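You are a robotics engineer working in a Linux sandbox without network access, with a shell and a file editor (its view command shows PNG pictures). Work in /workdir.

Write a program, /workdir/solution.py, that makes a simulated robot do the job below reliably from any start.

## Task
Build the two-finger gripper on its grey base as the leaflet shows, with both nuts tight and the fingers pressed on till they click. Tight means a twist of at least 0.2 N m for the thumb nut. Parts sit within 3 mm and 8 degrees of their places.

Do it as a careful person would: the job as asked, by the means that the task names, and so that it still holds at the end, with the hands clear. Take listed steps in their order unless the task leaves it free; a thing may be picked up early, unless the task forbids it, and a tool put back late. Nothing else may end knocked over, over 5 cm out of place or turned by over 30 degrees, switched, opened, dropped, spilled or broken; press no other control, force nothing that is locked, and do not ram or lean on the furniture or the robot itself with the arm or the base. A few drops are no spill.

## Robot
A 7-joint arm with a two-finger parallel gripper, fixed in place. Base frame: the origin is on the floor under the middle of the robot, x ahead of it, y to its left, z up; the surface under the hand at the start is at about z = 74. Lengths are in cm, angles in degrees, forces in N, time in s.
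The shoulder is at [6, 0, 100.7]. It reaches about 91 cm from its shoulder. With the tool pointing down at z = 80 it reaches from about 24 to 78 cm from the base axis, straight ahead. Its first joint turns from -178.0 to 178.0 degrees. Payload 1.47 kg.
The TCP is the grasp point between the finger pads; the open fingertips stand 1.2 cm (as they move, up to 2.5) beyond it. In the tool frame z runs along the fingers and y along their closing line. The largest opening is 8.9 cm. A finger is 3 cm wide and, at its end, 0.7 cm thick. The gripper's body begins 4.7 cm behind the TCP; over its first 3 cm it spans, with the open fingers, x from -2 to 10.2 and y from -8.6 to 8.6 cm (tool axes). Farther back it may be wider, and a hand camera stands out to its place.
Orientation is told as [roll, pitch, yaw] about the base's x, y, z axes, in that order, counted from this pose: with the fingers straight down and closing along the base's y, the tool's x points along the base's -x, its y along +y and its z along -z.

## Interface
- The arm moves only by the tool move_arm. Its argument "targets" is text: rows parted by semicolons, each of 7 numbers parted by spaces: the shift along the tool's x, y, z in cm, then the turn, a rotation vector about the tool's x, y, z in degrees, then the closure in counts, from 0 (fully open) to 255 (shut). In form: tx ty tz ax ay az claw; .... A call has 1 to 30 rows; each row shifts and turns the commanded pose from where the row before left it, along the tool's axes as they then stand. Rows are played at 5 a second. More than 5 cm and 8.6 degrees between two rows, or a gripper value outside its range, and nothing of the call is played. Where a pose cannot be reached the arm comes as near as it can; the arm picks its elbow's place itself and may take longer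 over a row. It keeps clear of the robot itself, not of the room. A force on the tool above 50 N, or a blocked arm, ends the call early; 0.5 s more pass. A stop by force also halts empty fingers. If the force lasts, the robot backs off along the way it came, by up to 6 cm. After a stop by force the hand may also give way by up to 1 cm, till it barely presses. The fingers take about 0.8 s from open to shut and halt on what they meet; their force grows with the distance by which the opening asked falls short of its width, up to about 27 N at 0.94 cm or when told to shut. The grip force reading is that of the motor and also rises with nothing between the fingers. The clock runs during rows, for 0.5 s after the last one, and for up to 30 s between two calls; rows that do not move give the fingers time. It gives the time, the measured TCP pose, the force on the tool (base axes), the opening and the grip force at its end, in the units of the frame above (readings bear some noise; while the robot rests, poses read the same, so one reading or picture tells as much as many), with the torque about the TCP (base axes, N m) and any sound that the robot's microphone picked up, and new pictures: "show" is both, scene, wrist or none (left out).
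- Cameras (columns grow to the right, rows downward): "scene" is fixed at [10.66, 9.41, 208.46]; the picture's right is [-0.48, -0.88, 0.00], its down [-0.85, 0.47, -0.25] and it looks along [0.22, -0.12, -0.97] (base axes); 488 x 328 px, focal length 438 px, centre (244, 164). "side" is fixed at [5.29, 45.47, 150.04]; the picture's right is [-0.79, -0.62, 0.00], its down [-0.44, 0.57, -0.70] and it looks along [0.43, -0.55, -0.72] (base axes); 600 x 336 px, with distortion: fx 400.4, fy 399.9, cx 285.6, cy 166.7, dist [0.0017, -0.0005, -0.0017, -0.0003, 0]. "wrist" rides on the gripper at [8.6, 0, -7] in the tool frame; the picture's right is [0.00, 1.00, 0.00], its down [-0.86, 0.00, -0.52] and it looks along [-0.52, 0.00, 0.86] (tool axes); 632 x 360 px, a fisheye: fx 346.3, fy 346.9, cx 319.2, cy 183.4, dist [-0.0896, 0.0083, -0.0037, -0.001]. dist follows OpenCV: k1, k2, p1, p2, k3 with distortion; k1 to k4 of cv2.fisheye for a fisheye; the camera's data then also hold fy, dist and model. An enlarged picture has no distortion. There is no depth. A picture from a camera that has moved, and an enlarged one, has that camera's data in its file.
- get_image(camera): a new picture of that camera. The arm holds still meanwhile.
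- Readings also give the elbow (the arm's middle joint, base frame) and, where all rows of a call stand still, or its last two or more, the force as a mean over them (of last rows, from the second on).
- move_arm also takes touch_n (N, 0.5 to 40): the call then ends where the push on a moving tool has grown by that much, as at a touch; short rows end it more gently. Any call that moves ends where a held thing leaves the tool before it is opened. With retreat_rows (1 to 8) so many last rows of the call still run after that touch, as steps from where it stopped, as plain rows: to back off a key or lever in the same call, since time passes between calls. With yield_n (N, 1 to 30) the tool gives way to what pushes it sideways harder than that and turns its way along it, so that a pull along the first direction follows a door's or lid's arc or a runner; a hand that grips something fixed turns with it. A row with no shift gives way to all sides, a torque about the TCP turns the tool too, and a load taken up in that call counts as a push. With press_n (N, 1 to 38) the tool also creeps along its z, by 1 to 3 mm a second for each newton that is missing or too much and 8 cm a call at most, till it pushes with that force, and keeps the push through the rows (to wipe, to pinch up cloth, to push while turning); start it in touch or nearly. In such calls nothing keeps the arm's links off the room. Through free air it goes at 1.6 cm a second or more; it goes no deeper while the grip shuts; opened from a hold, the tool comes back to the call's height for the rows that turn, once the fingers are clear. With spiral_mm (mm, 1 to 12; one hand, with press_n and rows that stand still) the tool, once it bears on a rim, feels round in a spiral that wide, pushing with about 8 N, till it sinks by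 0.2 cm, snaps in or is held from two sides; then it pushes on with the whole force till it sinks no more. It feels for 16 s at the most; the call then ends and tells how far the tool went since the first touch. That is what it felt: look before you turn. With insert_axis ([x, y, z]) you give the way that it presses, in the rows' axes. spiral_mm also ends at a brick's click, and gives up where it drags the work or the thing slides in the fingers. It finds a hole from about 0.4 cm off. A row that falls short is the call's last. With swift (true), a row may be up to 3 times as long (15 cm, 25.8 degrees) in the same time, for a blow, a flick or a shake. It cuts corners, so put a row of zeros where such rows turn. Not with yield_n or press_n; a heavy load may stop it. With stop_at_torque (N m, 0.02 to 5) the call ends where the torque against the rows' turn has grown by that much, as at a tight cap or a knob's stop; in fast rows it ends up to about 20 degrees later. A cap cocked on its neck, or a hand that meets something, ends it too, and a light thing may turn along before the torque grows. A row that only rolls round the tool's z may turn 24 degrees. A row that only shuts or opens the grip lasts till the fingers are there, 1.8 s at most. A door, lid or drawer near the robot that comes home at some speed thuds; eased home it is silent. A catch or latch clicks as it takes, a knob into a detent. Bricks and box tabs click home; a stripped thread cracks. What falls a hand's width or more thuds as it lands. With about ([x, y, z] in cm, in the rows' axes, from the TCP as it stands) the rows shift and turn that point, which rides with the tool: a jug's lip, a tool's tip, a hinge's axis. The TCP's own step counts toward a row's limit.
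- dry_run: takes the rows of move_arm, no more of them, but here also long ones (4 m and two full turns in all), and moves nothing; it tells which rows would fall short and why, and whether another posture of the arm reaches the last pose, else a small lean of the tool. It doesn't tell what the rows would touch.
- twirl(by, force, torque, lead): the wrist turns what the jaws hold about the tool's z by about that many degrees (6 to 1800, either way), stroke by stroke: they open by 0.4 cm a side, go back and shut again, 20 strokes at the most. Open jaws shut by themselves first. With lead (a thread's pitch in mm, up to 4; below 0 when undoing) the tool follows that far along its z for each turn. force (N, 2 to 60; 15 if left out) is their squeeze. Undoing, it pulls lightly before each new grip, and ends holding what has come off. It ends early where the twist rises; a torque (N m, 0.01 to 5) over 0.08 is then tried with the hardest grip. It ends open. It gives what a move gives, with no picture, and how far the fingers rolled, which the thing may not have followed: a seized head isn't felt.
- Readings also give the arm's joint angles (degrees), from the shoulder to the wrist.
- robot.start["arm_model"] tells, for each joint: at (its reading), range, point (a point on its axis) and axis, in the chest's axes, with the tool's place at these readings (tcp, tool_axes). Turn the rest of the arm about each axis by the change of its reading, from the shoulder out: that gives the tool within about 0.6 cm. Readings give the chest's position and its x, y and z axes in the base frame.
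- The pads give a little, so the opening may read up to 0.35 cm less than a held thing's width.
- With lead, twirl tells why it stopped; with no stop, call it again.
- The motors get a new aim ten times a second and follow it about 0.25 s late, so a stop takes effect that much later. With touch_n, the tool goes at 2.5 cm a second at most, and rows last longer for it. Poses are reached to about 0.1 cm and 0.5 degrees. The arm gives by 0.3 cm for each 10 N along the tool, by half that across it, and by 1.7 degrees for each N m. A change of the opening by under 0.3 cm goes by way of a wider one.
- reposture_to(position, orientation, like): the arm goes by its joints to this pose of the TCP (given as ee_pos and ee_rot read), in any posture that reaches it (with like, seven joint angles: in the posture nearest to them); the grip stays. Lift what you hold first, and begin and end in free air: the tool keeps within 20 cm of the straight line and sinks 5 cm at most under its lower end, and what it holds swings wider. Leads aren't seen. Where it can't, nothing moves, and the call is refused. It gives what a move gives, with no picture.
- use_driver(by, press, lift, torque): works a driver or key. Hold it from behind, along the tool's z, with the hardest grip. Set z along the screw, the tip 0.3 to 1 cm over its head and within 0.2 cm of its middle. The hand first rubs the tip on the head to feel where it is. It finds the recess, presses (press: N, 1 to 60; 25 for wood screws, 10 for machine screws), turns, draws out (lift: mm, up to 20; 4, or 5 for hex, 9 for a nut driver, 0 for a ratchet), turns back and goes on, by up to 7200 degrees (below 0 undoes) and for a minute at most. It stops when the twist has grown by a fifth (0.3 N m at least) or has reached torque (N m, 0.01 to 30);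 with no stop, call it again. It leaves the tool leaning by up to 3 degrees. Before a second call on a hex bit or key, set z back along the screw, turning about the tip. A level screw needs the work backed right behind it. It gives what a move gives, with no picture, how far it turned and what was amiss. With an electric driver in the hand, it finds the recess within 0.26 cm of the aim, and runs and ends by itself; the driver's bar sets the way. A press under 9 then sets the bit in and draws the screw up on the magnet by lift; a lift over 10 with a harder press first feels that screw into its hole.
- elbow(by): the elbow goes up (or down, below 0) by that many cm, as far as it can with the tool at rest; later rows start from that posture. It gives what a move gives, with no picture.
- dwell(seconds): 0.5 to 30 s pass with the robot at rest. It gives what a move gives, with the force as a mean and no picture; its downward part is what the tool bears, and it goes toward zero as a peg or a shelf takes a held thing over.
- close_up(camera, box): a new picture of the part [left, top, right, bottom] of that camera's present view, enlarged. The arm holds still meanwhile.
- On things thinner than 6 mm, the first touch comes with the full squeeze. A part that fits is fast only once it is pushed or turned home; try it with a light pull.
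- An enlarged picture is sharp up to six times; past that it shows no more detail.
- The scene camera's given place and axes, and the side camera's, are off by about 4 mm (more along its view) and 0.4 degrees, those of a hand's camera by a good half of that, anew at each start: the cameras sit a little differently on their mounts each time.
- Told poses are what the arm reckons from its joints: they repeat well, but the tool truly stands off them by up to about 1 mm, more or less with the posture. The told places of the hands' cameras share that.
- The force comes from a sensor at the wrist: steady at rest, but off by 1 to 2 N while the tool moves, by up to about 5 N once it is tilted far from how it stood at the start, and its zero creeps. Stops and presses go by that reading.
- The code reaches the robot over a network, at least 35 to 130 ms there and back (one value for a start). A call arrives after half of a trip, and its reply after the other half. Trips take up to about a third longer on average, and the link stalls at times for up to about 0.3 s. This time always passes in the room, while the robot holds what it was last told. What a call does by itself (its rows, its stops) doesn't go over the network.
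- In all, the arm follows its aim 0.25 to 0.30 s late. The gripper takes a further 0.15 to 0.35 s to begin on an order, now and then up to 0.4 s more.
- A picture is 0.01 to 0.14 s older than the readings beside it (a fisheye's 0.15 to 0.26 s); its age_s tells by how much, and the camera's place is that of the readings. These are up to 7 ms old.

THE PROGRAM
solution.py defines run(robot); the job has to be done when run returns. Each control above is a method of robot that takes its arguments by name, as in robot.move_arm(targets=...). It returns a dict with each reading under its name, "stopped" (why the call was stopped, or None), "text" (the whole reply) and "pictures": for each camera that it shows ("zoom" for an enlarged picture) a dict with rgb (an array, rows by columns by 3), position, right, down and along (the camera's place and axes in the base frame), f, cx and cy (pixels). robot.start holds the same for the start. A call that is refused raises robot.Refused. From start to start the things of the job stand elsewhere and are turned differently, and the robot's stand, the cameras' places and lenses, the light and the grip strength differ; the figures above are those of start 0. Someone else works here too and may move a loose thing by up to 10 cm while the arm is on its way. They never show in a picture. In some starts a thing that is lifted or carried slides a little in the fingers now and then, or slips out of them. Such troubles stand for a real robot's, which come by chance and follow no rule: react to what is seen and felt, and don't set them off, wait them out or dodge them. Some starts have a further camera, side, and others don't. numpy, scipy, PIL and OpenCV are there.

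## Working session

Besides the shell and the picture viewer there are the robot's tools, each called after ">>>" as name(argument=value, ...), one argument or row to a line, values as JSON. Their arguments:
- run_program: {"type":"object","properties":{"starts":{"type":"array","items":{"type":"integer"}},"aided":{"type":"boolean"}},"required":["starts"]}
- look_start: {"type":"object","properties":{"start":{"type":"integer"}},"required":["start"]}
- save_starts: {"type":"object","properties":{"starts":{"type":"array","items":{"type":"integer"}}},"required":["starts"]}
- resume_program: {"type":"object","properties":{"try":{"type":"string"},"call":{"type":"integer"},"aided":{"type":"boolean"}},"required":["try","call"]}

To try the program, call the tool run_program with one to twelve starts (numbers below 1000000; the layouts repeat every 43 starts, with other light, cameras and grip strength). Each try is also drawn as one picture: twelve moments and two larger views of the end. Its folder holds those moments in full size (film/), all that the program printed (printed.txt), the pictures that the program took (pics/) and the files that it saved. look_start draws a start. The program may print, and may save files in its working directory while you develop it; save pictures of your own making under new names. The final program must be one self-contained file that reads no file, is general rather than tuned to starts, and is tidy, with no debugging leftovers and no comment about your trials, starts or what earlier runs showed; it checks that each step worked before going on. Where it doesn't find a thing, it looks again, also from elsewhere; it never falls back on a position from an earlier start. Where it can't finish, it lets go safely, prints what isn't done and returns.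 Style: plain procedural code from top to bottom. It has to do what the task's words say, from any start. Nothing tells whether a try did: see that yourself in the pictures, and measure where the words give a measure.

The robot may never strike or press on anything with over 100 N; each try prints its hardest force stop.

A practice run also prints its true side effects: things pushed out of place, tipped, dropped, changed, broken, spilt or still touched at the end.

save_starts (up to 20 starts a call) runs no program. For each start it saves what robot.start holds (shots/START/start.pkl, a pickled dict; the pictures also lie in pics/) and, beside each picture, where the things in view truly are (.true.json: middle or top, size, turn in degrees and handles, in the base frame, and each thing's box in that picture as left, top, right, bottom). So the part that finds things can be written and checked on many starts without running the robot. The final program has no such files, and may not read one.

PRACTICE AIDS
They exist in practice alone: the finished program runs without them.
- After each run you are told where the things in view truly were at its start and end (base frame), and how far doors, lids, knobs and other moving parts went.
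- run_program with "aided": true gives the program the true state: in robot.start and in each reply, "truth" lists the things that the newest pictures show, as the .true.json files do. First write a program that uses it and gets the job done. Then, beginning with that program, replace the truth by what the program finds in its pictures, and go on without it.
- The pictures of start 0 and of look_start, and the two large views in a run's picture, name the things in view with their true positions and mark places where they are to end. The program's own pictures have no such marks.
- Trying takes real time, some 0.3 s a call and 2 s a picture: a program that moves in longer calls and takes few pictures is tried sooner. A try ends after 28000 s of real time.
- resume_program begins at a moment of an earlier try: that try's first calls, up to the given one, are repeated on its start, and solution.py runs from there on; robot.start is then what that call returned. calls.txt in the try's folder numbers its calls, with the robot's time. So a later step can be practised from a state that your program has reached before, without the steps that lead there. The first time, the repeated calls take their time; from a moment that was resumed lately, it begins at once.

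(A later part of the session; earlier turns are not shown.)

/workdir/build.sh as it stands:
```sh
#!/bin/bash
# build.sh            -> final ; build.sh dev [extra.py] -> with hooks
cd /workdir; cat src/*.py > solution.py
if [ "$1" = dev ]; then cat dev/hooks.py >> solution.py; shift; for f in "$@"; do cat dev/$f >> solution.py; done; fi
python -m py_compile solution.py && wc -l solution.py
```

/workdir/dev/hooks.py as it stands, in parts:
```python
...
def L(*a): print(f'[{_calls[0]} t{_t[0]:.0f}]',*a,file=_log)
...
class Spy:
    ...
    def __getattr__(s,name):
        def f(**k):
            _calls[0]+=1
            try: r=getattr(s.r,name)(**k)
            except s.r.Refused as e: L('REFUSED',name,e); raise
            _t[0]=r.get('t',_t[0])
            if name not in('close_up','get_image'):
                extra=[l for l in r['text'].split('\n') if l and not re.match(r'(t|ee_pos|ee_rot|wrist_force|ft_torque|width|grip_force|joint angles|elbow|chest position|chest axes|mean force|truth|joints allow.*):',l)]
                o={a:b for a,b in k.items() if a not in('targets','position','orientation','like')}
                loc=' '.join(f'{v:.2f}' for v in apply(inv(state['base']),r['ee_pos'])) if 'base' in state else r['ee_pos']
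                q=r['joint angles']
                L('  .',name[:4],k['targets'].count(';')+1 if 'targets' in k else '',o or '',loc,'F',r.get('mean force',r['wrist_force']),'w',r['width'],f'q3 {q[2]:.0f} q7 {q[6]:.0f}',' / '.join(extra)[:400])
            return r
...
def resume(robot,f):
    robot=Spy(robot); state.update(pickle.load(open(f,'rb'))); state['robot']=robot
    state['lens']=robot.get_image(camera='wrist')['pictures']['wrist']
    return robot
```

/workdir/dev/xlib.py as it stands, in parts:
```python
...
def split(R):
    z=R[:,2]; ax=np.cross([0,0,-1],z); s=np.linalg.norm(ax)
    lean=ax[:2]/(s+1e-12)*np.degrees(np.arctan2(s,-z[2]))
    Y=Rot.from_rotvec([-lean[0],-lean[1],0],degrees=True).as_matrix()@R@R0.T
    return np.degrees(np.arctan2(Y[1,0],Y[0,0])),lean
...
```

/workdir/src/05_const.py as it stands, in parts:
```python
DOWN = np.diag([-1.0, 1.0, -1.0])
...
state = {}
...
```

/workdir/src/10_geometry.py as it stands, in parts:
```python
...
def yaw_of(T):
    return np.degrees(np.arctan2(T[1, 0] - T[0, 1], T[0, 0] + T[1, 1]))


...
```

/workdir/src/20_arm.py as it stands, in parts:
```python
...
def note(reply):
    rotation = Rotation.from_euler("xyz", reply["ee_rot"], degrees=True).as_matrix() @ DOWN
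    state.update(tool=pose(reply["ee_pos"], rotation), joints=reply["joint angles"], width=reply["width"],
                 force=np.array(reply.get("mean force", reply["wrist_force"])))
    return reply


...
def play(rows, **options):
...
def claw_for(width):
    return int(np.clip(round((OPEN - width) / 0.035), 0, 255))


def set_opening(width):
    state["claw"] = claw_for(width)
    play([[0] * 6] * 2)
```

View /tmp/a.png

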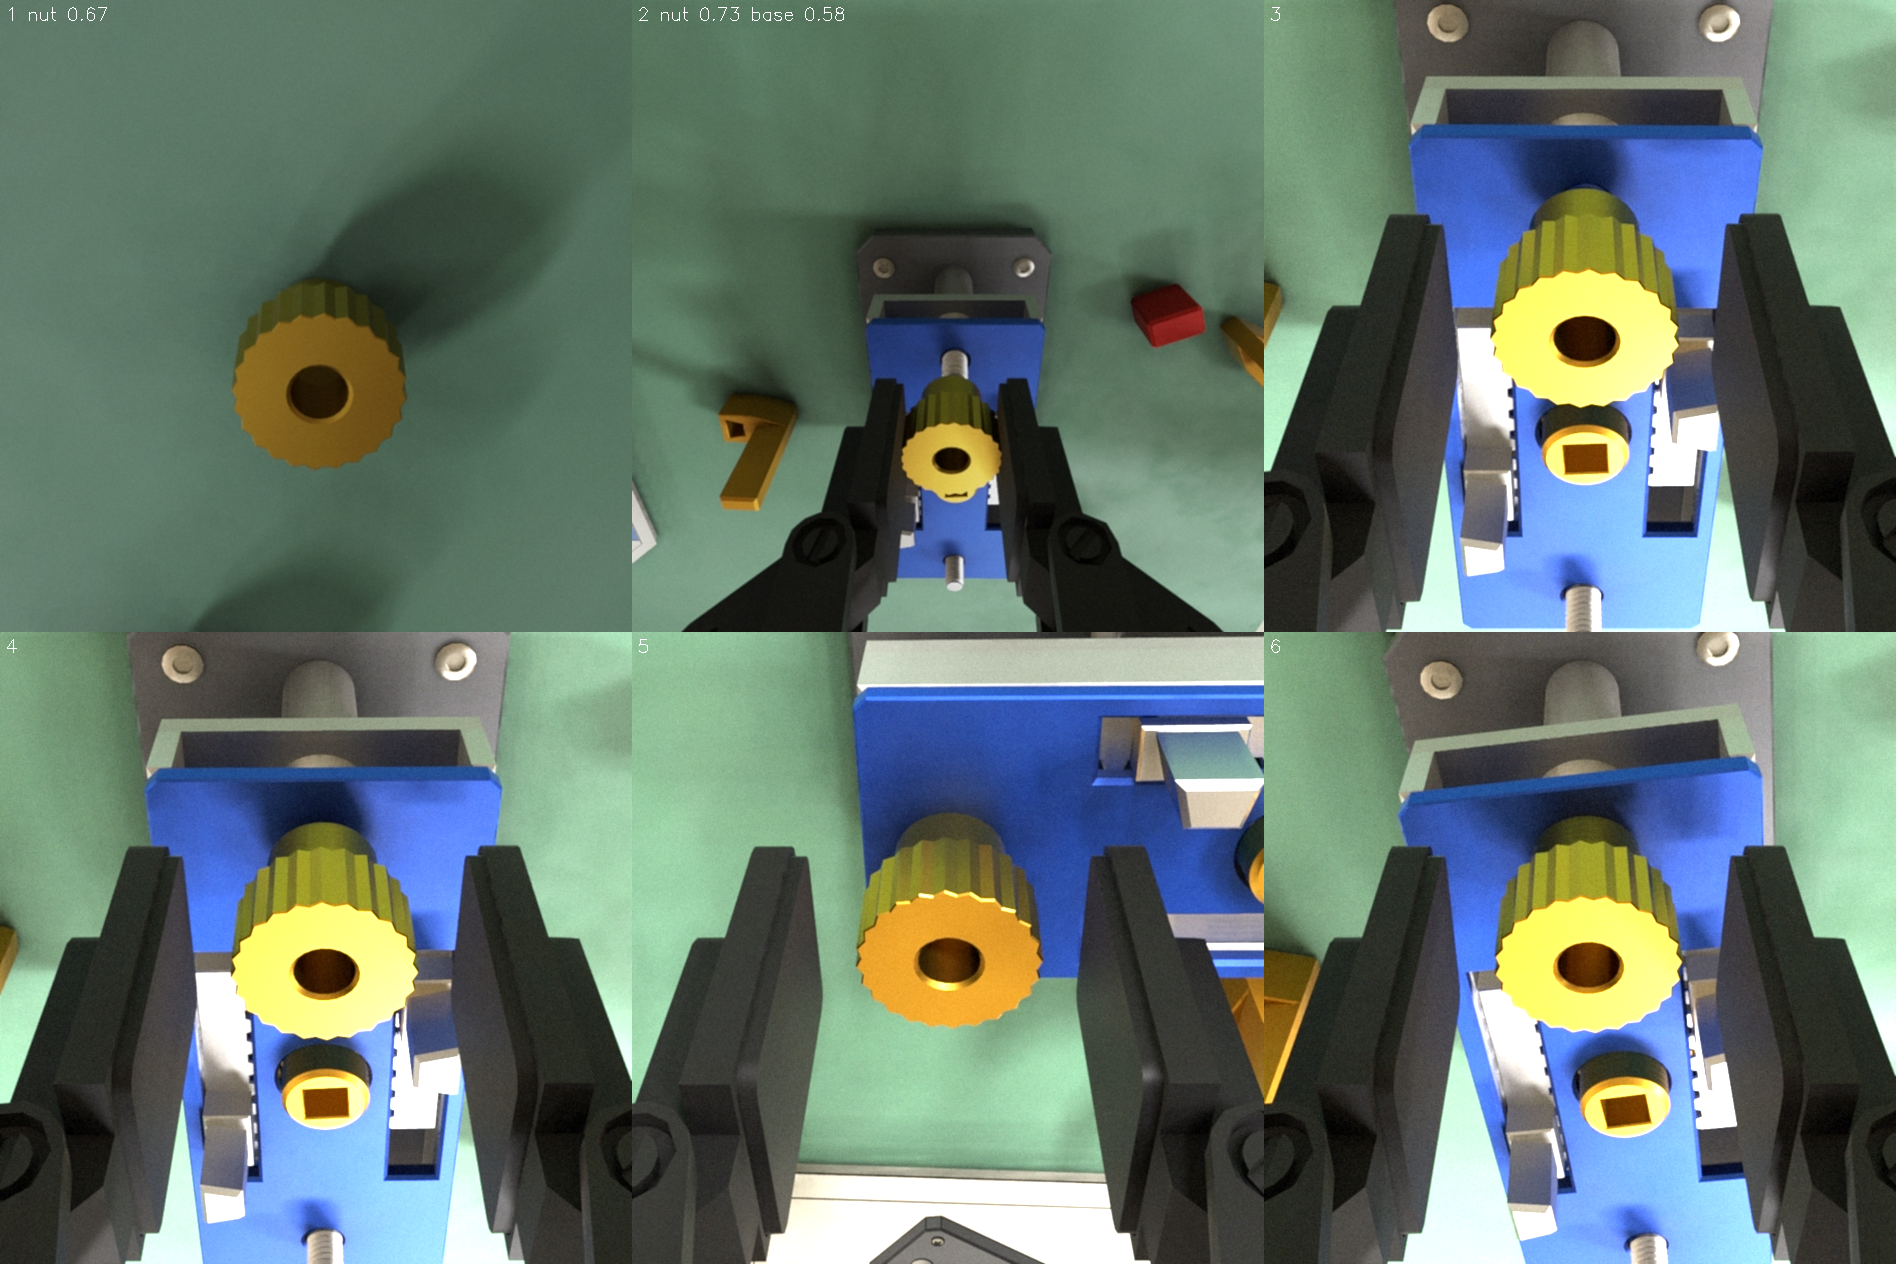

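```bash
cd /workdir && tail -5 runs/011_start3/calls.txt && cat > dev/x4.py <<'E'
def tr(robot,name):
    r=robot.get_image(camera='wrist')
    for t in r.get('truth',[]):
        if name in str(t) and t['centre'][2]>78: L('TRUTH',t)
def run(robot):
    robot=resume(robot,'/workdir/runs/011_start3/state13.pkl')
    for by in (360,360):
        r=note(robot.twirl(by=by,lead=1.25,torque=0.3))
        print({k:v for k,v in r.items() if k in('t','stopped','fingers rolled','strokes')},list(r))
        print(r['text'].split('chest axes')[1])
        tr(robot,'nut')
E
./build.sh dev x4.py
```

```text
240 557.8 s get_image
241 557.9 s close_up
242 618.9 s twirl
243 619.0 s get_image
244 619.1 s close_up
1115 solution.py
```

>>> resume_program(
  try="011_start3",
  call=244,
  aided=true,
)

```text
start 3: the program ran to its end; ended at 682 s after 5 calls; force stops 0; side effects: none; picture: runs/012_start3/film.png
truly, at the start (base frame, cm): gear motor middle [41.5, 10.4, 76.8], turned -71.0 degrees; gear case middle [54.1, 16.9, 74.9], turned 177.0 degrees; brass pinion middle [44.3, -33.6, 75.1], turned -140.0 degrees; slotted cover middle [57.1, -33.9, 75.4], turned -88.0 degrees; spacer tube middle [33.1, 23.4, 75.8], turned -177.0 degrees; guide roller middle [41.6, 3.5, 74.6], turned 100.0 degrees; toothed slide middle [43.6, -46.4, 75.6], turned -146.0 degrees; finger sleeve middle [39.4, -16.1, 75.2], turned -68.0 degrees; spacer tube middle [32.1, -20.5, 75.8], turned 20.0 degrees; guide roller middle [56.6, -3.5, 74.6], turned 97.0 degrees; toothed slide middle [36.7, -24.2, 75.6], turned 67.0 degrees; finger sleeve middle [41.9, -0.3, 75.2], turned -58.0 degrees; thumb nut middle [29.3, 15.9, 75.2], turned 54.0 degrees; gripper finger middle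 [59.3, -9.5, 77.1], turned -94.0 degrees; thumb nut middle [36.9, 17.5, 75.2], turned -67.0 degrees; gripper finger middle [34.4, -14.0, 77.1], turned 49.0 degrees
truly, at the end (base frame, cm): gear motor middle [49.0, -12.0, 77.8], turned -179.0 degrees; gear case middle [49.0, -11.9, 79.5], turned 90.0 degrees; brass pinion middle [49.0, -12.0, 80.3], turned -177.0 degrees; slotted cover middle [49.0, -12.0, 80.6], turned -90.0 degrees; spacer tube middle [49.0, -6.4, 76.8], turned -178.0 degrees; toothed slide middle [50.8, -10.7, 80.8], turned -90.0 degrees; finger sleeve middle [39.4, -16.1, 75.2], turned -68.0 degrees; spacer tube middle [49.0, -17.6, 76.8], turned 5.0 degrees; guide roller middle [49.0, -17.5, 79.8], turned -54.0 degrees; toothed slide middle [47.3, -13.4, 80.8], turned 90.0 degrees; finger sleeve middle [41.9, -0.3, 75.2], turned -58.0 degrees; thumb nut middle [29.3, 15.9, 75.2], turned 54.0 degrees; gripper finger middle [59.3, -9.5, 77.1], turned -94.0 degrees; thumb nut middle [49.0, -17.6, 82.0], turned 95.0 degrees; gripper finger middle [34.4, -14.0, 77.1], turned 49.0 degrees; cover rest middle [57.2, -33.9, 74.6], turned -88.0 degrees
{'stopped': None, 't': 650.3, 'fingers rolled': 360.0, 'strokes': 3} ['stopped', 'text', 't', 'ee_pos', 'ee_rot', 'wrist_force', 'mean force', 'ft_torque', 'width', 'grip_force', 'joint angles', 'elbow', 'chest position', 'chest axes', 'fingers rolled', 'strokes', 'truth', 'pictures']
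: [[1.0, 0.0, 0.0], [0.0, 1.0, 0.0], [0.0, 0.0, 1.0]]
fingers rolled: 360.0
strokes: 3
{'stopped': None, 't': 681.4, 'fingers rolled': 360.0, 'strokes': 3} ['stopped', 'text', 't', 'ee_pos', 'ee_rot', 'wrist_force', 'mean force', 'ft_torque', 'width', 'grip_force', 'joint angles', 'elbow', 'chest position', 'chest axes', 'fingers rolled', 'strokes', 'truth', 'pictures']
: [[1.0, 0.0, 0.0], [0.0, 1.0, 0.0], [0.0, 0.0, 1.0]]
fingers rolled: 360.0
strokes: 3
```

```bash
cd /workdir && sed -i "s/'w',r\['width'\],/'M',r['ft_torque'],'w',r['width'],'g',r['grip_force'],/" dev/hooks.py && cat > dev/x4.py <<'E'
def tr(robot,name):
    r=robot.get_image(camera='wrist')
    for t in r.get('truth',[]):
        if name in str(t) and t['centre'][2]>78: L('TRUTH',t)
def run(robot):
    robot=resume(robot,'/workdir/runs/011_start3/state13.pkl')
    state['claw']=claw_for(3.9); play([[0]*6])
    set_opening(0)
    for i in range(10):
        r=play([[0,0,0,0,0,3]]+[[0]*6]*2)
        if abs(r['ft_torque'][2])>0.45: break
    tr(robot,'nut')
    r=play([[0,0,0,0,0,4]]*10,stop_at_torque=0.2)
    tr(robot,'nut')
    set_opening(3.9)
    for kw in (dict(force=30,torque=0.25),dict(force=30),dict()):
        r=note(robot.twirl(by=120,lead=1.25,**kw)); L(r['stopped'])
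        tr(robot,'nut')
E
./build.sh dev x4.py
```

```text
1122 solution.py
```

>>> resume_program(
  try="011_start3",
  call=244,
  aided=true,
)

```text
start 3: the program ran to its end; ended at 708 s after 23 calls; force stops 0; side effects: none; picture: runs/013_start3/film.png
truly, at the start (base frame, cm): gear motor middle [41.5, 10.4, 76.8], turned -71.0 degrees; gear case middle [54.1, 16.9, 74.9], turned 177.0 degrees; brass pinion middle [44.3, -33.6, 75.1], turned -140.0 degrees; slotted cover middle [57.1, -33.9, 75.4], turned -88.0 degrees; spacer tube middle [33.1, 23.4, 75.8], turned -177.0 degrees; guide roller middle [41.6, 3.5, 74.6], turned 100.0 degrees; toothed slide middle [43.6, -46.4, 75.6], turned -146.0 degrees; finger sleeve middle [39.4, -16.1, 75.2], turned -68.0 degrees; spacer tube middle [32.1, -20.5, 75.8], turned 20.0 degrees; guide roller middle [56.6, -3.5, 74.6], turned 97.0 degrees; toothed slide middle [36.7, -24.2, 75.6], turned 67.0 degrees; finger sleeve middle [41.9, -0.3, 75.2], turned -58.0 degrees; thumb nut middle [29.3, 15.9, 75.2], turned 54.0 degrees; gripper finger middle [59.3, -9.5, 77.1], turned -94.0 degrees; thumb nut middle [36.9, 17.5, 75.2], turned -67.0 degrees; gripper finger middle [34.4, -14.0, 77.1], turned 49.0 degrees
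truly, at the end (base frame, cm): gear motor middle [49.0, -12.0, 77.8], turned -179.0 degrees; gear case middle [49.0, -11.9, 79.5], turned 90.0 degrees; brass pinion middle [49.0, -12.0, 80.3], turned -177.0 degrees; slotted cover middle [49.0, -12.0, 80.6], turned -90.0 degrees; spacer tube middle [49.0, -6.4, 76.8], turned -178.0 degrees; toothed slide middle [50.8, -10.7, 80.8], turned -90.0 degrees; finger sleeve middle [39.4, -16.1, 75.2], turned -68.0 degrees; spacer tube middle [49.0, -17.6, 76.8], turned 5.0 degrees; guide roller middle [49.0, -17.5, 79.8], turned -54.0 degrees; toothed slide middle [47.3, -13.4, 80.8], turned 90.0 degrees; finger sleeve middle [41.9, -0.3, 75.2], turned -58.0 degrees; thumb nut middle [29.3, 15.9, 75.2], turned 54.0 degrees; gripper finger middle [59.3, -9.5, 77.1], turned -94.0 degrees; thumb nut middle [49.0, -17.6, 82.0], turned 96.0 degrees; gripper finger middle [34.4, -14.0, 77.1], turned 49.0 degrees; cover rest middle [57.2, -33.9, 74.6], turned -88.0 degrees
```

```bash
cd /workdir && cut -c1-400 runs/013_start3/log.txt
```

```text
[2 t620]   . move 1  5.58 -0.04 10.75 F [-0.14, -0.04, -0.36] M [0.02, -0.04, 0.0] w 3.93 g 0.2 q3 -17 q7 73 
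[3 t621]   . move 2  5.57 -0.04 10.75 F [-0.13, -0.07, -0.26] M [0.01, 0.04, -0.03] w 2.61 g 22.1 q3 -17 q7 73 
[4 t623]   . move 3  5.57 -0.04 10.75 F [-0.07, -0.07, -0.33] M [0.03, -0.04, 0.04] w 2.57 g 21.9 q3 -17 q7 76 
[5 t624]   . move 3  5.57 -0.04 10.75 F [-0.16, -0.11, -0.39] M [0.03, -0.06, 0.06] w 2.57 g 22.1 q3 -17 q7 79 
[6 t625]   . move 3  5.57 -0.04 10.75 F [-0.17, 0.05, -0.23] M [0.04, -0.05, 0.1] w 2.57 g 22.4 q3 -17 q7 81 
[7 t626]   . move 3  5.55 -0.04 10.75 F [-0.28, -0.09, -0.48] M [0.07, 0.0, 0.14] w 2.57 g 22.1 q3 -18 q7 85 
[8 t627]   . move 3  5.53 -0.03 10.75 F [0.05, 0.31, -0.47] M [0.0, -0.03, 0.12] w 2.61 g 22.0 q3 -18 q7 88 
[9 t629]   . move 3  5.60 -0.05 10.75 F [-0.79, -0.1, -0.38] M [0.05, 0.03, 0.11] w 2.61 g 21.4 q3 -18 q7 91 
[10 t630]   . move 3  5.56 -0.04 10.75 F [-0.18, 0.1, -0.46] M [0.06, -0.03, 0.09] w 2.61 g 22.0 q3 -19 q7 94 
[11 t631]   . move 3  5.57 -0.04 10.75 F [-0.31, -0.03, -0.31] M [-0.02, -0.04, 0.06] w 2.61 g 21.8 q3 -19 q7 97 
[12 t632]   . move 3  5.57 -0.04 10.75 F [-0.49, -0.21, -0.42] M [0.01, -0.04, 0.11] w 2.57 g 22.0 q3 -19 q7 100 
[13 t634]   . move 3  5.56 -0.03 10.75 F [-0.21, -0.08, -0.33] M [-0.02, -0.09, 0.17] w 2.57 g 22.0 q3 -19 q7 103 
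[14 t634] TRUTH {'name': 'thumb nut', 'centre': [49.0, -17.6, 82.0], 'size': [2.6, 2.6, 2.4], 'yaw': 98.0, 'tilt': 0, 'foot_top_z': [80.8, 83.2]}
[15 t636]   . move 10 {'stop_at_torque': 0.2} 5.57 -0.01 10.75 F [0.0, 0.4, -0.4] M [0.02, -0.02, 0.05] w 2.57 g 21.7 q3 -23 q7 142 
[16 t636] TRUTH {'name': 'thumb nut', 'centre': [49.0, -17.6, 82.0], 'size': [2.6, 2.6, 2.4], 'yaw': 98.0, 'tilt': 0, 'foot_top_z': [80.8, 83.2]}
[17 t638]   . move 2  5.58 -0.01 10.75 F [-0.32, 0.0, -0.45] M [0.01, -0.04, 0.0] w 3.96 g 0.0 q3 -23 q7 142 
[18 t664]   . twir  {'by': 120, 'lead': 1.25, 'force': 30, 'torque': 0.25} 5.57 -0.11 10.70 F [-0.06, -0.03, -0.39] M [0.02, 0.0, 0.0] w 3.89 g 0.1 q3 -24 q7 146 fingers rolled: 120.0 / strokes: 3
[18 t664] None
[19 t664] TRUTH {'name': 'thumb nut', 'centre': [49.0, -17.6, 82.0], 'size': [2.6, 2.6, 2.4], 'yaw': 97.0, 'tilt': 0, 'foot_top_z': [80.8, 83.2]}
[20 t684]   . twir  {'by': 120, 'lead': 1.25, 'force': 30} 5.73 -0.03 10.72 F [0.02, -0.02, -0.44] M [0.0, 0.0, 0.0] w 3.93 g 0.0 q3 -16 q7 62 fingers rolled: 34.0 / strokes: 2 / stopped: it turns too hard, or the strokes slip, at about 0.24 N m
[20 t684] it turns too hard, or the strokes slip, at about 0.24 N m
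[21 t684] TRUTH {'name': 'thumb nut', 'centre': [49.0, -17.6, 82.0], 'size': [2.6, 2.6, 2.4], 'yaw': 97.0, 'tilt': 0, 'foot_top_z': [80.8, 83.2]}
[22 t708]   . twir  {'by': 120, 'lead': 1.25} 5.58 -0.07 10.67 F [-0.13, -0.06, -0.39] M [0.02, -0.02, 0.0] w 3.89 g 0.0 q3 -24 q7 150 fingers rolled: 120.0 / strokes: 4
[22 t708] None
[23 t708] TRUTH {'name': 'thumb nut', 'centre': [49.0, -17.6, 82.0], 'size': [2.6, 2.6, 2.4], 'yaw': 96.0, 'tilt': 0, 'foot_top_z': [80.8, 83.2]}
```

```bash
cd /workdir && cat > dev/x4.py <<'E'
def yaw(r): return [t['yaw'] for t in r.get('truth',[]) if 'nut' in t['name'] and t['centre'][2]>78]
def run(robot):
    robot=resume(robot,'/workdir/runs/011_start3/state13.pkl')
    state['claw']=claw_for(3.9); play([[0]*6])
    set_opening(0)
    out=[]
    def step(a,n=1,**k):
        r=play([[0,0,0,0,0,a]]*n,show='wrist',**k); L('>>',a*n,k,'tool',r['ee_rot'][2],'M',r['ft_torque'][2],'w',r['width'],'nut',yaw(r),r['stopped'])
    for i in range(12): step(-3)
    for i in range(26): step(3 if i<6 else 2)
    for th,a in ((0.15,2),(0.2,2),(0.25,2),(0.2,8),(0.25,8),(0.3,8),(0.25,20),(0.3,20)):
        set_opening(3.6); y0=yaw_of(state['tool'][:3,:3]@DOWN); step(-(90-y0)/6 if y0<85 else 0,6); set_opening(0)
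        step(a,min(20,int(60/a)),stop_at_torque=th)
E
./build.sh dev x4.py
```

```text
1117 solution.py
```

>>> resume_program(
  try="011_start3",
  call=244,
  aided=true,
)

```text
start 3: the program ran to its end; ended at 718 s after 73 calls; force stops 0; side effects: grip nut1 is still touched; picture: runs/014_start3/film.png
truly, at the start (base frame, cm): gear motor middle [41.5, 10.4, 76.8], turned -71.0 degrees; gear case middle [54.1, 16.9, 74.9], turned 177.0 degrees; brass pinion middle [44.3, -33.6, 75.1], turned -140.0 degrees; slotted cover middle [57.1, -33.9, 75.4], turned -88.0 degrees; spacer tube middle [33.1, 23.4, 75.8], turned -177.0 degrees; guide roller middle [41.6, 3.5, 74.6], turned 100.0 degrees; toothed slide middle [43.6, -46.4, 75.6], turned -146.0 degrees; finger sleeve middle [39.4, -16.1, 75.2], turned -68.0 degrees; spacer tube middle [32.1, -20.5, 75.8], turned 20.0 degrees; guide roller middle [56.6, -3.5, 74.6], turned 97.0 degrees; toothed slide middle [36.7, -24.2, 75.6], turned 67.0 degrees; finger sleeve middle [41.9, -0.3, 75.2], turned -58.0 degrees; thumb nut middle [29.3, 15.9, 75.2], turned 54.0 degrees; gripper finger middle [59.3, -9.5, 77.1], turned -94.0 degrees; thumb nut middle [36.9, 17.5, 75.2], turned -67.0 degrees; gripper finger middle [34.4, -14.0, 77.1], turned 49.0 degrees
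truly, at the end (base frame, cm): gear motor middle [49.0, -12.0, 77.8], turned -179.0 degrees; gear case middle [49.0, -11.9, 79.5], turned 90.0 degrees; brass pinion middle [49.0, -12.0, 80.3], turned -177.0 degrees; slotted cover middle [49.0, -12.0, 80.6], turned -90.0 degrees; spacer tube middle [49.0, -6.4, 76.8], turned -178.0 degrees; toothed slide middle [50.8, -10.7, 80.8], turned -90.0 degrees; finger sleeve middle [39.4, -16.1, 75.2], turned -68.0 degrees; spacer tube middle [49.0, -17.6, 76.8], turned 5.0 degrees; guide roller middle [49.0, -17.5, 79.8], turned -54.0 degrees; toothed slide middle [47.3, -13.4, 80.8], turned 90.0 degrees; finger sleeve middle [41.9, -0.3, 75.2], turned -58.0 degrees; thumb nut middle [29.3, 15.9, 75.2], turned 54.0 degrees; gripper finger middle [59.3, -9.5, 77.1], turned -94.0 degrees; thumb nut middle [49.0, -17.6, 82.0], turned 96.0 degrees; gripper finger middle [34.4, -14.0, 77.1], turned 49.0 degrees; cover rest middle [57.2, -33.9, 74.6], turned -88.0 degrees
```

```bash
cd /workdir && grep '>>' runs/014_start3/log.txt | cut -c1-150
```

```text
[4 t622] >> -3 {} tool 85.7 M -0.15 w 2.61 nut [99.0] None
[5 t623] >> -3 {} tool 88.8 M -0.11 w 2.61 nut [99.0] None
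[6 t624] >> -3 {} tool 91.8 M -0.08 w 2.61 nut [99.0] None
[7 t625] >> -3 {} tool 95.0 M -0.06 w 2.57 nut [99.0] None
[8 t626] >> -3 {} tool 98.2 M -0.07 w 2.57 nut [99.0] None
[9 t626] >> -3 {} tool 100.9 M -0.11 w 2.57 nut [99.0] None
[10 t627] >> -3 {} tool 103.6 M -0.17 w 2.57 nut [100.0] None
[11 t628] >> -3 {} tool 107.0 M -0.14 w 2.61 nut [100.0] None
[12 t629] >> -3 {} tool 109.9 M -0.13 w 2.61 nut [100.0] None
[13 t630] >> -3 {} tool 112.9 M -0.13 w 2.61 nut [100.0] None
[14 t630] >> -3 {} tool 116.0 M -0.04 w 2.61 nut [100.0] None
[15 t631] >> -3 {} tool 119.2 M -0.08 w 2.57 nut [100.0] None
[16 t632] >> 3 {} tool 116.6 M 0.16 w 2.61 nut [100.0] None
[17 t633] >> 3 {} tool 113.5 M 0.15 w 2.61 nut [100.0] None
[18 t634] >> 3 {} tool 110.3 M 0.13 w 2.61 nut [100.0] None
[19 t635] >> 3 {} tool 107.5 M 0.11 w 2.61 nut [100.0] None
[20 t636] >> 3 {} tool 104.2 M 0.08 w 2.57 nut [100.0] None
[21 t637] >> 3 {} tool 101.3 M 0.15 w 2.57 nut [100.0] None
[22 t638] >> 2 {} tool 99.5 M 0.16 w 2.57 nut [100.0] None
[23 t638] >> 2 {} tool 97.4 M 0.22 w 2.57 nut [100.0] None
[24 t639] >> 2 {} tool 95.7 M 0.2 w 2.57 nut [99.0] None
[25 t640] >> 2 {} tool 93.3 M 0.18 w 2.61 nut [99.0] None
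[26 t641] >> 2 {} tool 91.3 M 0.16 w 2.61 nut [99.0] None
[27 t642] >> 2 {} tool 89.4 M 0.13 w 2.61 nut [99.0] None
[28 t642] >> 2 {} tool 87.2 M 0.13 w 2.61 nut [99.0] None
[29 t644] >> 2 {} tool 85.3 M 0.08 w 2.61 nut [99.0] None
[30 t645] >> 2 {} tool 83.4 M 0.09 w 2.61 nut [99.0] None
[31 t646] >> 2 {} tool 81.3 M 0.06 w 2.57 nut [99.0] None
[32 t647] >> 2 {} tool 79.3 M 0.03 w 2.57 nut [99.0] None
[33 t647] >> 2 {} tool 77.4 M 0.09 w 2.57 nut [99.0] None
[34 t648] >> 2 {} tool 75.6 M 0.12 w 2.57 nut [99.0] None
[35 t649] >> 2 {} tool 73.5 M 0.16 w 2.57 nut [99.0] None
[36 t650] >> 2 {} tool 71.4 M 0.18 w 2.57 nut [99.0] None
[37 t651] >> 2 {} tool 69.6 M 0.19 w 2.61 nut [99.0] None
[38 t652] >> 2 {} tool 67.3 M 0.18 w 2.61 nut [98.0] None
[39 t652] >> 2 {} tool 65.5 M 0.16 w 2.61 nut [98.0] None
[40 t653] >> 2 {} tool 63.3 M 0.12 w 2.61 nut [98.0] None
[41 t654] >> 2 {} tool 61.3 M 0.12 w 2.61 nut [98.0] None
[43 t657] >> -28.7031416700109 {} tool 89.7 M 0.0 w 3.6 nut [98.0] None
[45 t662] >> 40 {'stop_at_torque': 0.15} tool 73.0 M -0.06 w 2.57 nut [98.0] stopped in row 10: the torque grew by the amount asked; the commanded pos
[47 t665] >> -17.002094433913925 {} tool 89.9 M 0.0 w 3.6 nut [98.0] None
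[49 t673] >> 40 {'stop_at_torque': 0.2} tool 50.6 M 0.17 w 2.57 nut [98.0] None
[51 t676] >> -39.900000000000006 {} tool 90.1 M 0.01 w 3.6 nut [97.0] None
[53 t683] >> 40 {'stop_at_torque': 0.25} tool 50.5 M 0.16 w 2.57 nut [97.0] None
[55 t686] >> -40.10061087299164 {} tool 90.2 M -0.01 w 3.6 nut [97.0] None
[57 t689] >> 56 {'stop_at_torque': 0.2} tool 69.7 M -0.06 w 2.57 nut [97.0] stopped in row 4: the torque grew by the amount asked; the commanded pose 
[59 t692] >> -20.302356248321516 {} tool 90.1 M 0.0 w 3.56 nut [97.0] None
[61 t697] >> 56 {'stop_at_torque': 0.25} tool 34.2 M 0.04 w 2.57 nut [97.0] None
[63 t700] >> -55.798080076901634 {} tool 90.2 M 0.01 w 3.6 nut [97.0] None
[65 t705] >> 56 {'stop_at_torque': 0.3} tool 34.0 M 0.06 w 2.57 nut [96.0] None
[67 t708] >> -55.999127312999406 {} tool 89.9 M 0.0 w 3.6 nut [96.0] None
[69 t711] >> 60 {'stop_at_torque': 0.25} tool 29.8 M 0.06 w 2.57 nut [96.0] None
[71 t714] >> -60.19816737730352 {} tool 90.5 M 0.0 w 3.6 nut [96.0] None
[73 t718] >> 60 {'stop_at_torque': 0.3} tool 30.3 M 0.02 w 2.57 nut [96.0] None
```

```bash
cd /workdir && ls runs/010_start9/state* && cat > dev/x4.py <<'E'
def yaw(r): return [(t['yaw'],t['centre'][2]) for t in r.get('truth',[]) if 'nut' in t['name'] and t['centre'][2]>78]
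def run(robot):
    robot=resume(robot,'/workdir/runs/011_start3/state13.pkl')
    state['claw']=claw_for(3.9); r=play([[0]*6])
    def step(a,n=1,z=0,**k):
        r=play([[0,0,z,0,0,a]]*n,show='wrist',**k); L('>>',a*n,z,k,'tool',r['ee_rot'][2],r['ee_pos'][2],'M',r['ft_torque'][2],'F',r['wrist_force'],'w',r['width'],'nut',yaw(r),r['stopped'])
    set_opening(0)
    for i in range(6): step(0,1,-0.12)
    set_opening(3.6); step(0,1,0.72); step(-20,3); set_opening(0)
    for i in range(8): step(15)
    for i in range(40): step(3)
    for i in range(6): step(0,1,-0.2)
    set_opening(3.6)
E
./build.sh dev x4.py
```

```text
runs/010_start9/state101.pkl
runs/010_start9/state130.pkl
runs/010_start9/state145.pkl
runs/010_start9/state160.pkl
runs/010_start9/state175.pkl
runs/010_start9/state190.pkl
runs/010_start9/state205.pkl
runs/010_start9/state234.pkl
runs/010_start9/state51.pkl
runs/010_start9/state68.pkl
runs/010_start9/state84.pkl
1117 solution.py
```

>>> resume_program(
  try="011_start3",
  call=241,
  aided=true,
)

```text
start 3: the program ran to its end; ended at 618 s after 68 calls; force stops 0; side effects: none; picture: runs/015_start3/film.png
truly, at the start (base frame, cm): gear motor middle [41.5, 10.4, 76.8], turned -71.0 degrees; gear case middle [54.1, 16.9, 74.9], turned 177.0 degrees; brass pinion middle [44.3, -33.6, 75.1], turned -140.0 degrees; slotted cover middle [57.1, -33.9, 75.4], turned -88.0 degrees; spacer tube middle [33.1, 23.4, 75.8], turned -177.0 degrees; guide roller middle [41.6, 3.5, 74.6], turned 100.0 degrees; toothed slide middle [43.6, -46.4, 75.6], turned -146.0 degrees; finger sleeve middle [39.4, -16.1, 75.2], turned -68.0 degrees; spacer tube middle [32.1, -20.5, 75.8], turned 20.0 degrees; guide roller middle [56.6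, -3.5, 74.6], turned 97.0 degrees; toothed slide middle [36.7, -24.2, 75.6], turned 67.0 degrees; finger sleeve middle [41.9, -0.3, 75.2], turned -58.0 degrees; thumb nut middle [29.3, 15.9, 75.2], turned 54.0 degrees; gripper finger middle [59.3, -9.5, 77.1], turned -94.0 degrees; thumb nut middle [36.9, 17.5, 75.2], turned -67.0 degrees; gripper finger middle [34.4, -14.0, 77.1], turned 49.0 degrees
truly, at the end (base frame, cm): gear motor middle [49.0, -12.0, 77.8], turned -179.0 degrees; gear case middle [49.0, -12.0, 79.5], turned 90.0 degrees; brass pinion middle [49.0, -12.0, 80.3], turned -177.0 degrees; slotted cover middle [49.0, -12.0, 80.6], turned -90.0 degrees; spacer tube middle [49.0, -6.4, 76.8], turned -178.0 degrees; toothed slide middle [50.8, -10.8, 80.8], turned -90.0 degrees; finger sleeve middle [39.4, -16.1, 75.2], turned -68.0 degrees; toothed slide middle [47.3, -13.4, 80.8], turned 90.0 degrees; finger sleeve middle [41.9, -0.3, 75.2], turned -58.0 degrees; thumb nut middle [29.3, 15.9, 75.2], turned 54.0 degrees; gripper finger middle [59.3, -9.5, 77.1], turned -94.0 degrees; thumb nut middle [49.0, -17.6, 82.0], turned 135.0 degrees; gripper finger middle [34.4, -14.0, 77.1], turned 49.0 degrees; cover rest middle [57.2, -33.9, 74.6], turned -88.0 degrees; leaflet middle [77.3, -19.7, 87.3], turned -93.0 degrees
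```

```bash
cd /workdir && grep '>>' runs/015_start3/log.txt | cut -c1-150
```

```text
[4 t561] >> 0 -0.12 {} tool -0.3 84.84 M -0.01 F [0.9, -0.3, -2.8] w 2.57 nut [(-91.0, 82.1)] None
[5 t562] >> 0 -0.12 {} tool -0.3 84.84 M 0.01 F [1.3, -0.6, -5.6] w 2.57 nut [(-91.0, 82.1)] None
[6 t563] >> 0 -0.12 {} tool -0.3 84.84 M 0.0 F [1.9, -0.7, -8.5] w 2.57 nut [(-91.0, 82.1)] None
[7 t564] >> 0 -0.12 {} tool -0.3 84.87 M 0.01 F [2.9, -1.3, -12.3] w 2.57 nut [(-91.0, 82.1)] None
[8 t564] >> 0 -0.12 {} tool -0.3 84.93 M 0.01 F [2.8, -1.1, -12.4] w 2.57 nut [(-91.0, 82.1)] None
[9 t565] >> 0 -0.12 {} tool -0.3 85.06 M 0.01 F [2.5, -1.0, -12.1] w 2.57 nut [(-91.0, 82.1)] None
[11 t568] >> 0 0.72 {} tool -0.3 84.84 M 0.0 F [-0.1, 0.1, -0.2] w 3.6 nut [(-91.0, 82.1)] None
[12 t570] >> -60 0 {} tool 59.6 84.88 M 0.0 F [0.0, 0.2, -0.2] w 3.6 nut [(-91.0, 82.1)] None
[14 t572] >> 15 0 {} tool 44.6 84.88 M -0.02 F [0.1, 0.0, 0.0] w 2.61 nut [(-107.0, 82.1)] None
[15 t573] >> 15 0 {} tool 29.5 84.88 M 0.0 F [0.2, -0.2, -0.2] w 2.61 nut [(-122.0, 82.1)] None
[16 t574] >> 15 0 {} tool 14.6 84.87 M -0.03 F [-0.3, 0.0, 0.1] w 2.61 nut [(-137.0, 82.1)] None
[17 t574] >> 15 0 {} tool -0.3 84.86 M -0.01 F [-0.2, 0.1, -0.4] w 2.61 nut [(-152.0, 82.1)] None
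[18 t575] >> 15 0 {} tool -15.4 84.86 M 0.0 F [-0.3, 0.2, -0.1] w 2.61 nut [(-167.0, 82.1)] None
[19 t576] >> 15 0 {} tool -30.3 84.85 M 0.01 F [-0.4, 0.1, -0.3] w 2.61 nut [(178.0, 82.0)] None
[20 t577] >> 15 0 {} tool -45.3 84.87 M 0.01 F [-0.3, 1.1, 0.0] w 2.57 nut [(163.0, 82.0)] None
[21 t578] >> 15 0 {} tool -60.1 84.93 M 0.03 F [-2.2, 3.7, 2.2] w 2.57 nut [(147.0, 82.0)] None
[22 t579] >> 3 0 {} tool -63.0 84.93 M 0.02 F [-2.1, 3.0, 1.4] w 2.57 nut [(143.0, 82.0)] None
[23 t580] >> 3 0 {} tool -66.2 84.94 M 0.01 F [-2.0, 2.8, 1.7] w 2.57 nut [(140.0, 82.0)] None
[24 t580] >> 3 0 {} tool -67.6 84.94 M -0.02 F [-2.3, 2.8, 1.8] w 2.57 nut [(138.0, 82.0)] None
[25 t581] >> 3 0 {} tool -67.6 84.94 M -0.01 F [-2.0, 3.3, 1.8] w 2.57 nut [(138.0, 82.0)] None
[26 t582] >> 3 0 {} tool -67.6 84.94 M 0.0 F [-2.2, 3.2, 1.8] w 2.57 nut [(138.0, 82.0)] None
[27 t583] >> 3 0 {} tool -67.5 84.94 M 0.0 F [-2.1, 3.1, 1.7] w 2.57 nut [(138.0, 82.0)] None
[28 t584] >> 3 0 {} tool -67.5 84.94 M 0.01 F [-2.2, 3.1, 1.8] w 2.57 nut [(138.0, 82.0)] None
[29 t584] >> 3 0 {} tool -67.5 84.94 M 0.0 F [-2.1, 3.1, 1.7] w 2.57 nut [(138.0, 82.0)] None
[30 t585] >> 3 0 {} tool -67.5 84.94 M 0.02 F [-2.1, 3.2, 1.6] w 2.57 nut [(138.0, 82.0)] None
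[31 t586] >> 3 0 {} tool -67.5 84.94 M 0.02 F [-2.1, 3.1, 1.9] w 2.57 nut [(138.0, 82.0)] None
[32 t587] >> 3 0 {} tool -67.5 84.94 M 0.03 F [-2.1, 3.3, 1.7] w 2.57 nut [(138.0, 82.0)] None
[33 t588] >> 3 0 {} tool -67.5 84.94 M 0.02 F [-2.1, 3.1, 1.7] w 2.57 nut [(138.0, 82.0)] None
[34 t588] >> 3 0 {} tool -67.5 84.94 M 0.02 F [-2.1, 3.1, 1.7] w 2.57 nut [(138.0, 82.0)] None
[35 t589] >> 3 0 {} tool -67.5 84.94 M 0.02 F [-2.1, 3.2, 1.7] w 2.57 nut [(138.0, 82.0)] None
[36 t590] >> 3 0 {} tool -67.5 84.94 M 0.02 F [-2.0, 3.1, 1.6] w 2.57 nut [(138.0, 82.0)] None
[37 t591] >> 3 0 {} tool -67.5 84.94 M 0.01 F [-2.0, 3.1, 1.7] w 2.57 nut [(138.0, 82.0)] None
[38 t592] >> 3 0 {} tool -67.5 84.94 M 0.02 F [-2.0, 3.1, 1.8] w 2.57 nut [(138.0, 82.0)] None
[39 t593] >> 3 0 {} tool -67.5 84.94 M 0.03 F [-2.1, 3.1, 1.6] w 2.57 nut [(138.0, 82.0)] None
[40 t593] >> 3 0 {} tool -67.5 84.94 M 0.03 F [-2.1, 3.0, 1.8] w 2.57 nut [(138.0, 82.0)] None
[41 t594] >> 3 0 {} tool -67.5 84.94 M 0.01 F [-2.1, 3.1, 1.6] w 2.57 nut [(138.0, 82.0)] None
[42 t595] >> 3 0 {} tool -67.5 84.94 M 0.02 F [-2.0, 3.0, 1.6] w 2.57 nut [(138.0, 82.0)] None
[43 t596] >> 3 0 {} tool -67.5 84.94 M 0.02 F [-2.0, 3.0, 1.5] w 2.57 nut [(138.0, 82.0)] None
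[44 t597] >> 3 0 {} tool -67.5 84.94 M 0.02 F [-2.0, 3.0, 1.7] w 2.57 nut [(138.0, 82.0)] None
[45 t598] >> 3 0 {} tool -67.5 84.94 M 0.03 F [-2.0, 3.0, 1.7] w 2.57 nut [(138.0, 82.0)] None
[46 t598] >> 3 0 {} tool -67.5 84.94 M 0.02 F [-2.1, 3.1, 1.7] w 2.57 nut [(138.0, 82.0)] None
[47 t599] >> 3 0 {} tool -67.5 84.94 M 0.02 F [-1.8, 2.9, 1.6] w 2.57 nut [(138.0, 82.0)] None
[48 t600] >> 3 0 {} tool -67.5 84.94 M 0.02 F [-1.9, 3.0, 1.6] w 2.57 nut [(138.0, 82.0)] None
[49 t601] >> 3 0 {} tool -67.5 84.94 M 0.02 F [-1.9, 3.0, 1.5] w 2.57 nut [(138.0, 82.0)] None
[50 t602] >> 3 0 {} tool -67.5 84.94 M 0.02 F [-1.8, 3.1, 1.6] w 2.57 nut [(138.0, 82.0)] None
[51 t602] >> 3 0 {} tool -67.5 84.94 M 0.02 F [-2.0, 3.1, 1.6] w 2.57 nut [(138.0, 82.0)] None
[52 t603] >> 3 0 {} tool -67.5 84.94 M 0.02 F [-2.0, 3.1, 1.5] w 2.57 nut [(138.0, 82.0)] None
[53 t604] >> 3 0 {} tool -67.5 84.94 M 0.02 F [-1.8, 3.0, 1.6] w 2.57 nut [(138.0, 82.0)] None
[54 t605] >> 3 0 {} tool -67.5 84.94 M 0.02 F [-1.9, 3.1, 1.5] w 2.57 nut [(138.0, 82.0)] None
[55 t606] >> 3 0 {} tool -67.5 84.94 M 0.03 F [-1.7, 3.0, 1.5] w 2.57 nut [(138.0, 82.0)] None
[56 t606] >> 3 0 {} tool -67.5 84.94 M 0.03 F [-1.8, 2.9, 1.6] w 2.57 nut [(138.0, 82.0)] None
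[57 t607] >> 3 0 {} tool -67.5 84.94 M 0.02 F [-1.7, 3.0, 1.5] w 2.57 nut [(138.0, 82.0)] None
[58 t608] >> 3 0 {} tool -67.5 84.94 M 0.01 F [-1.7, 3.2, 1.6] w 2.57 nut [(138.0, 82.0)] None
[59 t609] >> 3 0 {} tool -67.5 84.94 M 0.02 F [-1.7, 3.0, 1.5] w 2.57 nut [(138.0, 82.0)] None
[60 t610] >> 3 0 {} tool -67.5 84.94 M 0.01 F [-1.8, 3.1, 1.4] w 2.57 nut [(138.0, 82.0)] None
[61 t610] >> 3 0 {} tool -67.5 84.94 M 0.02 F [-1.7, 3.1, 1.5] w 2.57 nut [(138.0, 82.0)] None
[62 t611] >> 0 -0.2 {} tool -67.5 84.94 M 0.03 F [-1.1, 2.6, -2.1] w 2.57 nut [(138.0, 82.0)] None
[63 t612] >> 0 -0.2 {} tool -67.5 84.94 M 0.03 F [-0.5, 2.5, -6.3] w 2.57 nut [(138.0, 82.0)] None
[64 t613] >> 0 -0.2 {} tool -67.5 84.94 M 0.03 F [0.5, 2.6, -10.8] w 2.57 nut [(138.0, 82.0)] None
[65 t614] >> 0 -0.2 {} tool -67.5 85.05 M 0.03 F [1.0, 2.5, -12.4] w 2.57 nut [(138.0, 82.0)] None
[66 t615] >> 0 -0.2 {} tool -67.6 85.32 M -0.01 F [0.9, 2.6, -12.6] w 2.57 nut [(136.0, 82.0)] None
[67 t616] >> 0 -0.2 {} tool -67.7 86.51 M 0.0 F [-0.2, -0.1, -0.4] w 0.0 nut [(135.0, 82.0)] stopped in row 1: the held thing left the tool; the comma
```

```bash
cd /workdir && cat > dev/x4.py <<'E'
def yaw(r): return [(t['yaw']) for t in r.get('truth',[]) if 'nut' in t['name'] and t['centre'][2]>78]
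def run(robot):
    robot=resume(robot,'/workdir/runs/011_start3/state13.pkl')
    state['claw']=claw_for(3.9); r=play([[0]*6])
    def step(a,n=1,z=0,**k):
        r=play([[0,0,z,0,0,a]]*n,show='wrist',**k); L('>>',a*n,k or '','tool',r['ee_rot'][2],'M',r['ft_torque'][2],'F',r['wrist_force'],'w',r['width'],'nut',yaw(r),r['stopped'] or '')
    step(-24,11); set_opening(0)
    step(15,9)
    for i in range(36): step(3)
    for i in range(3): step(20,1)
    set_opening(3.6)
E
./build.sh dev x4.py
```

```text
1115 solution.py
```

>>> resume_program(
  try="011_start3",
  call=241,
  aided=true,
)

```text
start 3: the program ran to its end; ended at 600 s after 45 calls; force stops 0; side effects: none; picture: runs/016_start3/film.png
truly, at the start (base frame, cm): gear motor middle [41.5, 10.4, 76.8], turned -71.0 degrees; gear case middle [54.1, 16.9, 74.9], turned 177.0 degrees; brass pinion middle [44.3, -33.6, 75.1], turned -140.0 degrees; slotted cover middle [57.1, -33.9, 75.4], turned -88.0 degrees; spacer tube middle [33.1, 23.4, 75.8], turned -177.0 degrees; guide roller middle [41.6, 3.5, 74.6], turned 100.0 degrees; toothed slide middle [43.6, -46.4, 75.6], turned -146.0 degrees; finger sleeve middle [39.4, -16.1, 75.2], turned -68.0 degrees; spacer tube middle [32.1, -20.5, 75.8], turned 20.0 degrees; guide roller middle [56.6, -3.5, 74.6], turned 97.0 degrees; toothed slide middle [36.7, -24.2, 75.6], turned 67.0 degrees; finger sleeve middle [41.9, -0.3, 75.2], turned -58.0 degrees; thumb nut middle [29.3, 15.9, 75.2], turned 54.0 degrees; gripper finger middle [59.3, -9.5, 77.1], turned -94.0 degrees; thumb nut middle [36.9, 17.5, 75.2], turned -67.0 degrees; gripper finger middle [34.4, -14.0, 77.1], turned 49.0 degrees
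truly, at the end (base frame, cm): gear motor middle [49.0, -12.0, 77.8], turned -179.0 degrees; gear case middle [49.0, -11.9, 79.5], turned 90.0 degrees; brass pinion middle [49.0, -12.0, 80.3], turned -177.0 degrees; slotted cover middle [49.0, -12.0, 80.6], turned -90.0 degrees; spacer tube middle [49.0, -6.4, 76.8], turned -178.0 degrees; toothed slide middle [50.8, -10.7, 80.8], turned -90.0 degrees; finger sleeve middle [39.4, -16.1, 75.2], turned -68.0 degrees; toothed slide middle [47.3, -13.4, 80.8], turned 90.0 degrees; finger sleeve middle [41.9, -0.3, 75.2], turned -58.0 degrees; thumb nut middle [29.3, 15.9, 75.2], turned 54.0 degrees; gripper finger middle [59.3, -9.5, 77.1], turned -94.0 degrees; thumb nut middle [49.0, -17.6, 82.0], turned 104.0 degrees; gripper finger middle [34.4, -14.0, 77.1], turned 49.0 degrees; cover rest middle [57.2, -33.9, 74.6], turned -88.0 degrees; leaflet middle [77.3, -19.7, 87.3], turned -93.0 degrees
```

```bash
cd /workdir && grep '>>' runs/016_start3/log.txt | cut -c1-150 | sed 's/.*>>//'
```

```text
 -264  tool -96.2 M -0.01 F [-0.1, 0.1, -0.4] w 3.89 nut [-91.0] 
 135  tool 128.6 M 0.05 F [4.1, -0.3, -0.2] w 2.57 nut [132.0] 
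 3  tool 125.6 M 0.03 F [3.8, -0.6, -0.3] w 2.57 nut [129.0] 
 3  tool 122.6 M 0.07 F [3.7, -0.7, -0.4] w 2.57 nut [126.0] 
 3  tool 119.6 M 0.08 F [3.7, -0.5, -0.3] w 2.57 nut [123.0] 
 3  tool 116.6 M 0.09 F [3.8, -0.4, -0.4] w 2.57 nut [120.0] 
 3  tool 113.5 M 0.11 F [4.0, -0.2, -0.4] w 2.57 nut [117.0] 
 3  tool 110.7 M 0.12 F [3.9, -0.4, -0.4] w 2.57 nut [114.0] 
 3  tool 108.0 M 0.14 F [3.8, -0.6, -0.2] w 2.57 nut [112.0] 
 3  tool 105.1 M 0.16 F [3.6, -0.7, -0.4] w 2.57 nut [109.0] 
 3  tool 102.0 M 0.15 F [3.0, -0.1, -0.1] w 2.61 nut [109.0] 
 3  tool 98.8 M 0.13 F [2.6, 1.1, -0.4] w 2.61 nut [109.0] 
 3  tool 96.1 M 0.14 F [2.2, 1.4, -0.3] w 2.61 nut [109.0] 
 3  tool 92.9 M 0.08 F [2.3, 1.9, -0.5] w 2.61 nut [108.0] 
 3  tool 89.7 M 0.05 F [3.3, 0.5, -0.3] w 2.57 nut [108.0] 
 3  tool 86.8 M 0.07 F [3.1, 0.3, -0.1] w 2.57 nut [108.0] 
 3  tool 83.9 M 0.11 F [3.3, 0.5, -0.3] w 2.57 nut [108.0] 
 3  tool 80.9 M 0.18 F [2.1, 0.9, -0.6] w 2.57 nut [108.0] 
 3  tool 78.2 M 0.16 F [3.1, -0.2, -0.4] w 2.61 nut [108.0] 
 3  tool 75.0 M 0.1 F [1.7, -1.3, -0.4] w 2.61 nut [108.0] 
 3  tool 72.0 M 0.13 F [0.3, 0.2, 0.0] w 2.61 nut [107.0] 
 3  tool 68.7 M 0.09 F [0.4, -0.3, 0.0] w 2.61 nut [107.0] 
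 3  tool 65.9 M 0.1 F [0.0, -0.1, 0.0] w 2.57 nut [107.0] 
 3  tool 63.1 M 0.16 F [-0.1, 0.0, -0.1] w 2.57 nut [107.0] 
 3  tool 60.4 M 0.19 F [-0.3, 0.1, -0.2] w 2.57 nut [107.0] 
 3  tool 57.0 M 0.19 F [2.6, -0.3, -0.5] w 2.57 nut [107.0] 
 3  tool 53.8 M 0.18 F [0.1, -0.2, -0.2] w 2.61 nut [107.0] 
 3  tool 50.8 M 0.14 F [-0.3, 0.0, -0.1] w 2.61 nut [106.0] 
 3  tool 47.9 M 0.11 F [-0.6, -0.1, -0.1] w 2.61 nut [106.0] 
 3  tool 45.0 M 0.1 F [-0.4, 0.0, -0.2] w 2.61 nut [106.0] 
 3  tool 41.6 M 0.04 F [-0.3, 0.1, -0.2] w 2.57 nut [106.0] 
 3  tool 38.8 M 0.1 F [-0.2, -0.1, -0.2] w 2.57 nut [106.0] 
 3  tool 36.1 M 0.13 F [-0.1, 0.1, -0.2] w 2.57 nut [106.0] 
 3  tool 32.9 M 0.19 F [-0.4, -0.2, -0.2] w 2.57 nut [106.0] 
 3  tool 30.0 M 0.12 F [-0.4, -0.1, -0.4] w 2.61 nut [106.0] 
 3  tool 27.0 M 0.1 F [-0.3, 0.1, -0.2] w 2.61 nut [106.0] 
 3  tool 23.7 M 0.1 F [0.0, -0.2, -0.2] w 2.61 nut [106.0] 
 3  tool 20.9 M 0.08 F [-0.2, -0.2, -0.2] w 2.57 nut [106.0] 
 20  tool 0.7 M 0.04 F [1.6, 0.1, -0.5] w 2.61 nut [104.0] 
 20  tool -19.0 M 0.12 F [0.1, 0.7, -0.4] w 2.61 nut [104.0] 
 20  tool -39.1 M 0.13 F [-2.1, 2.8, -0.5] w 2.61 nut [104.0] 
```

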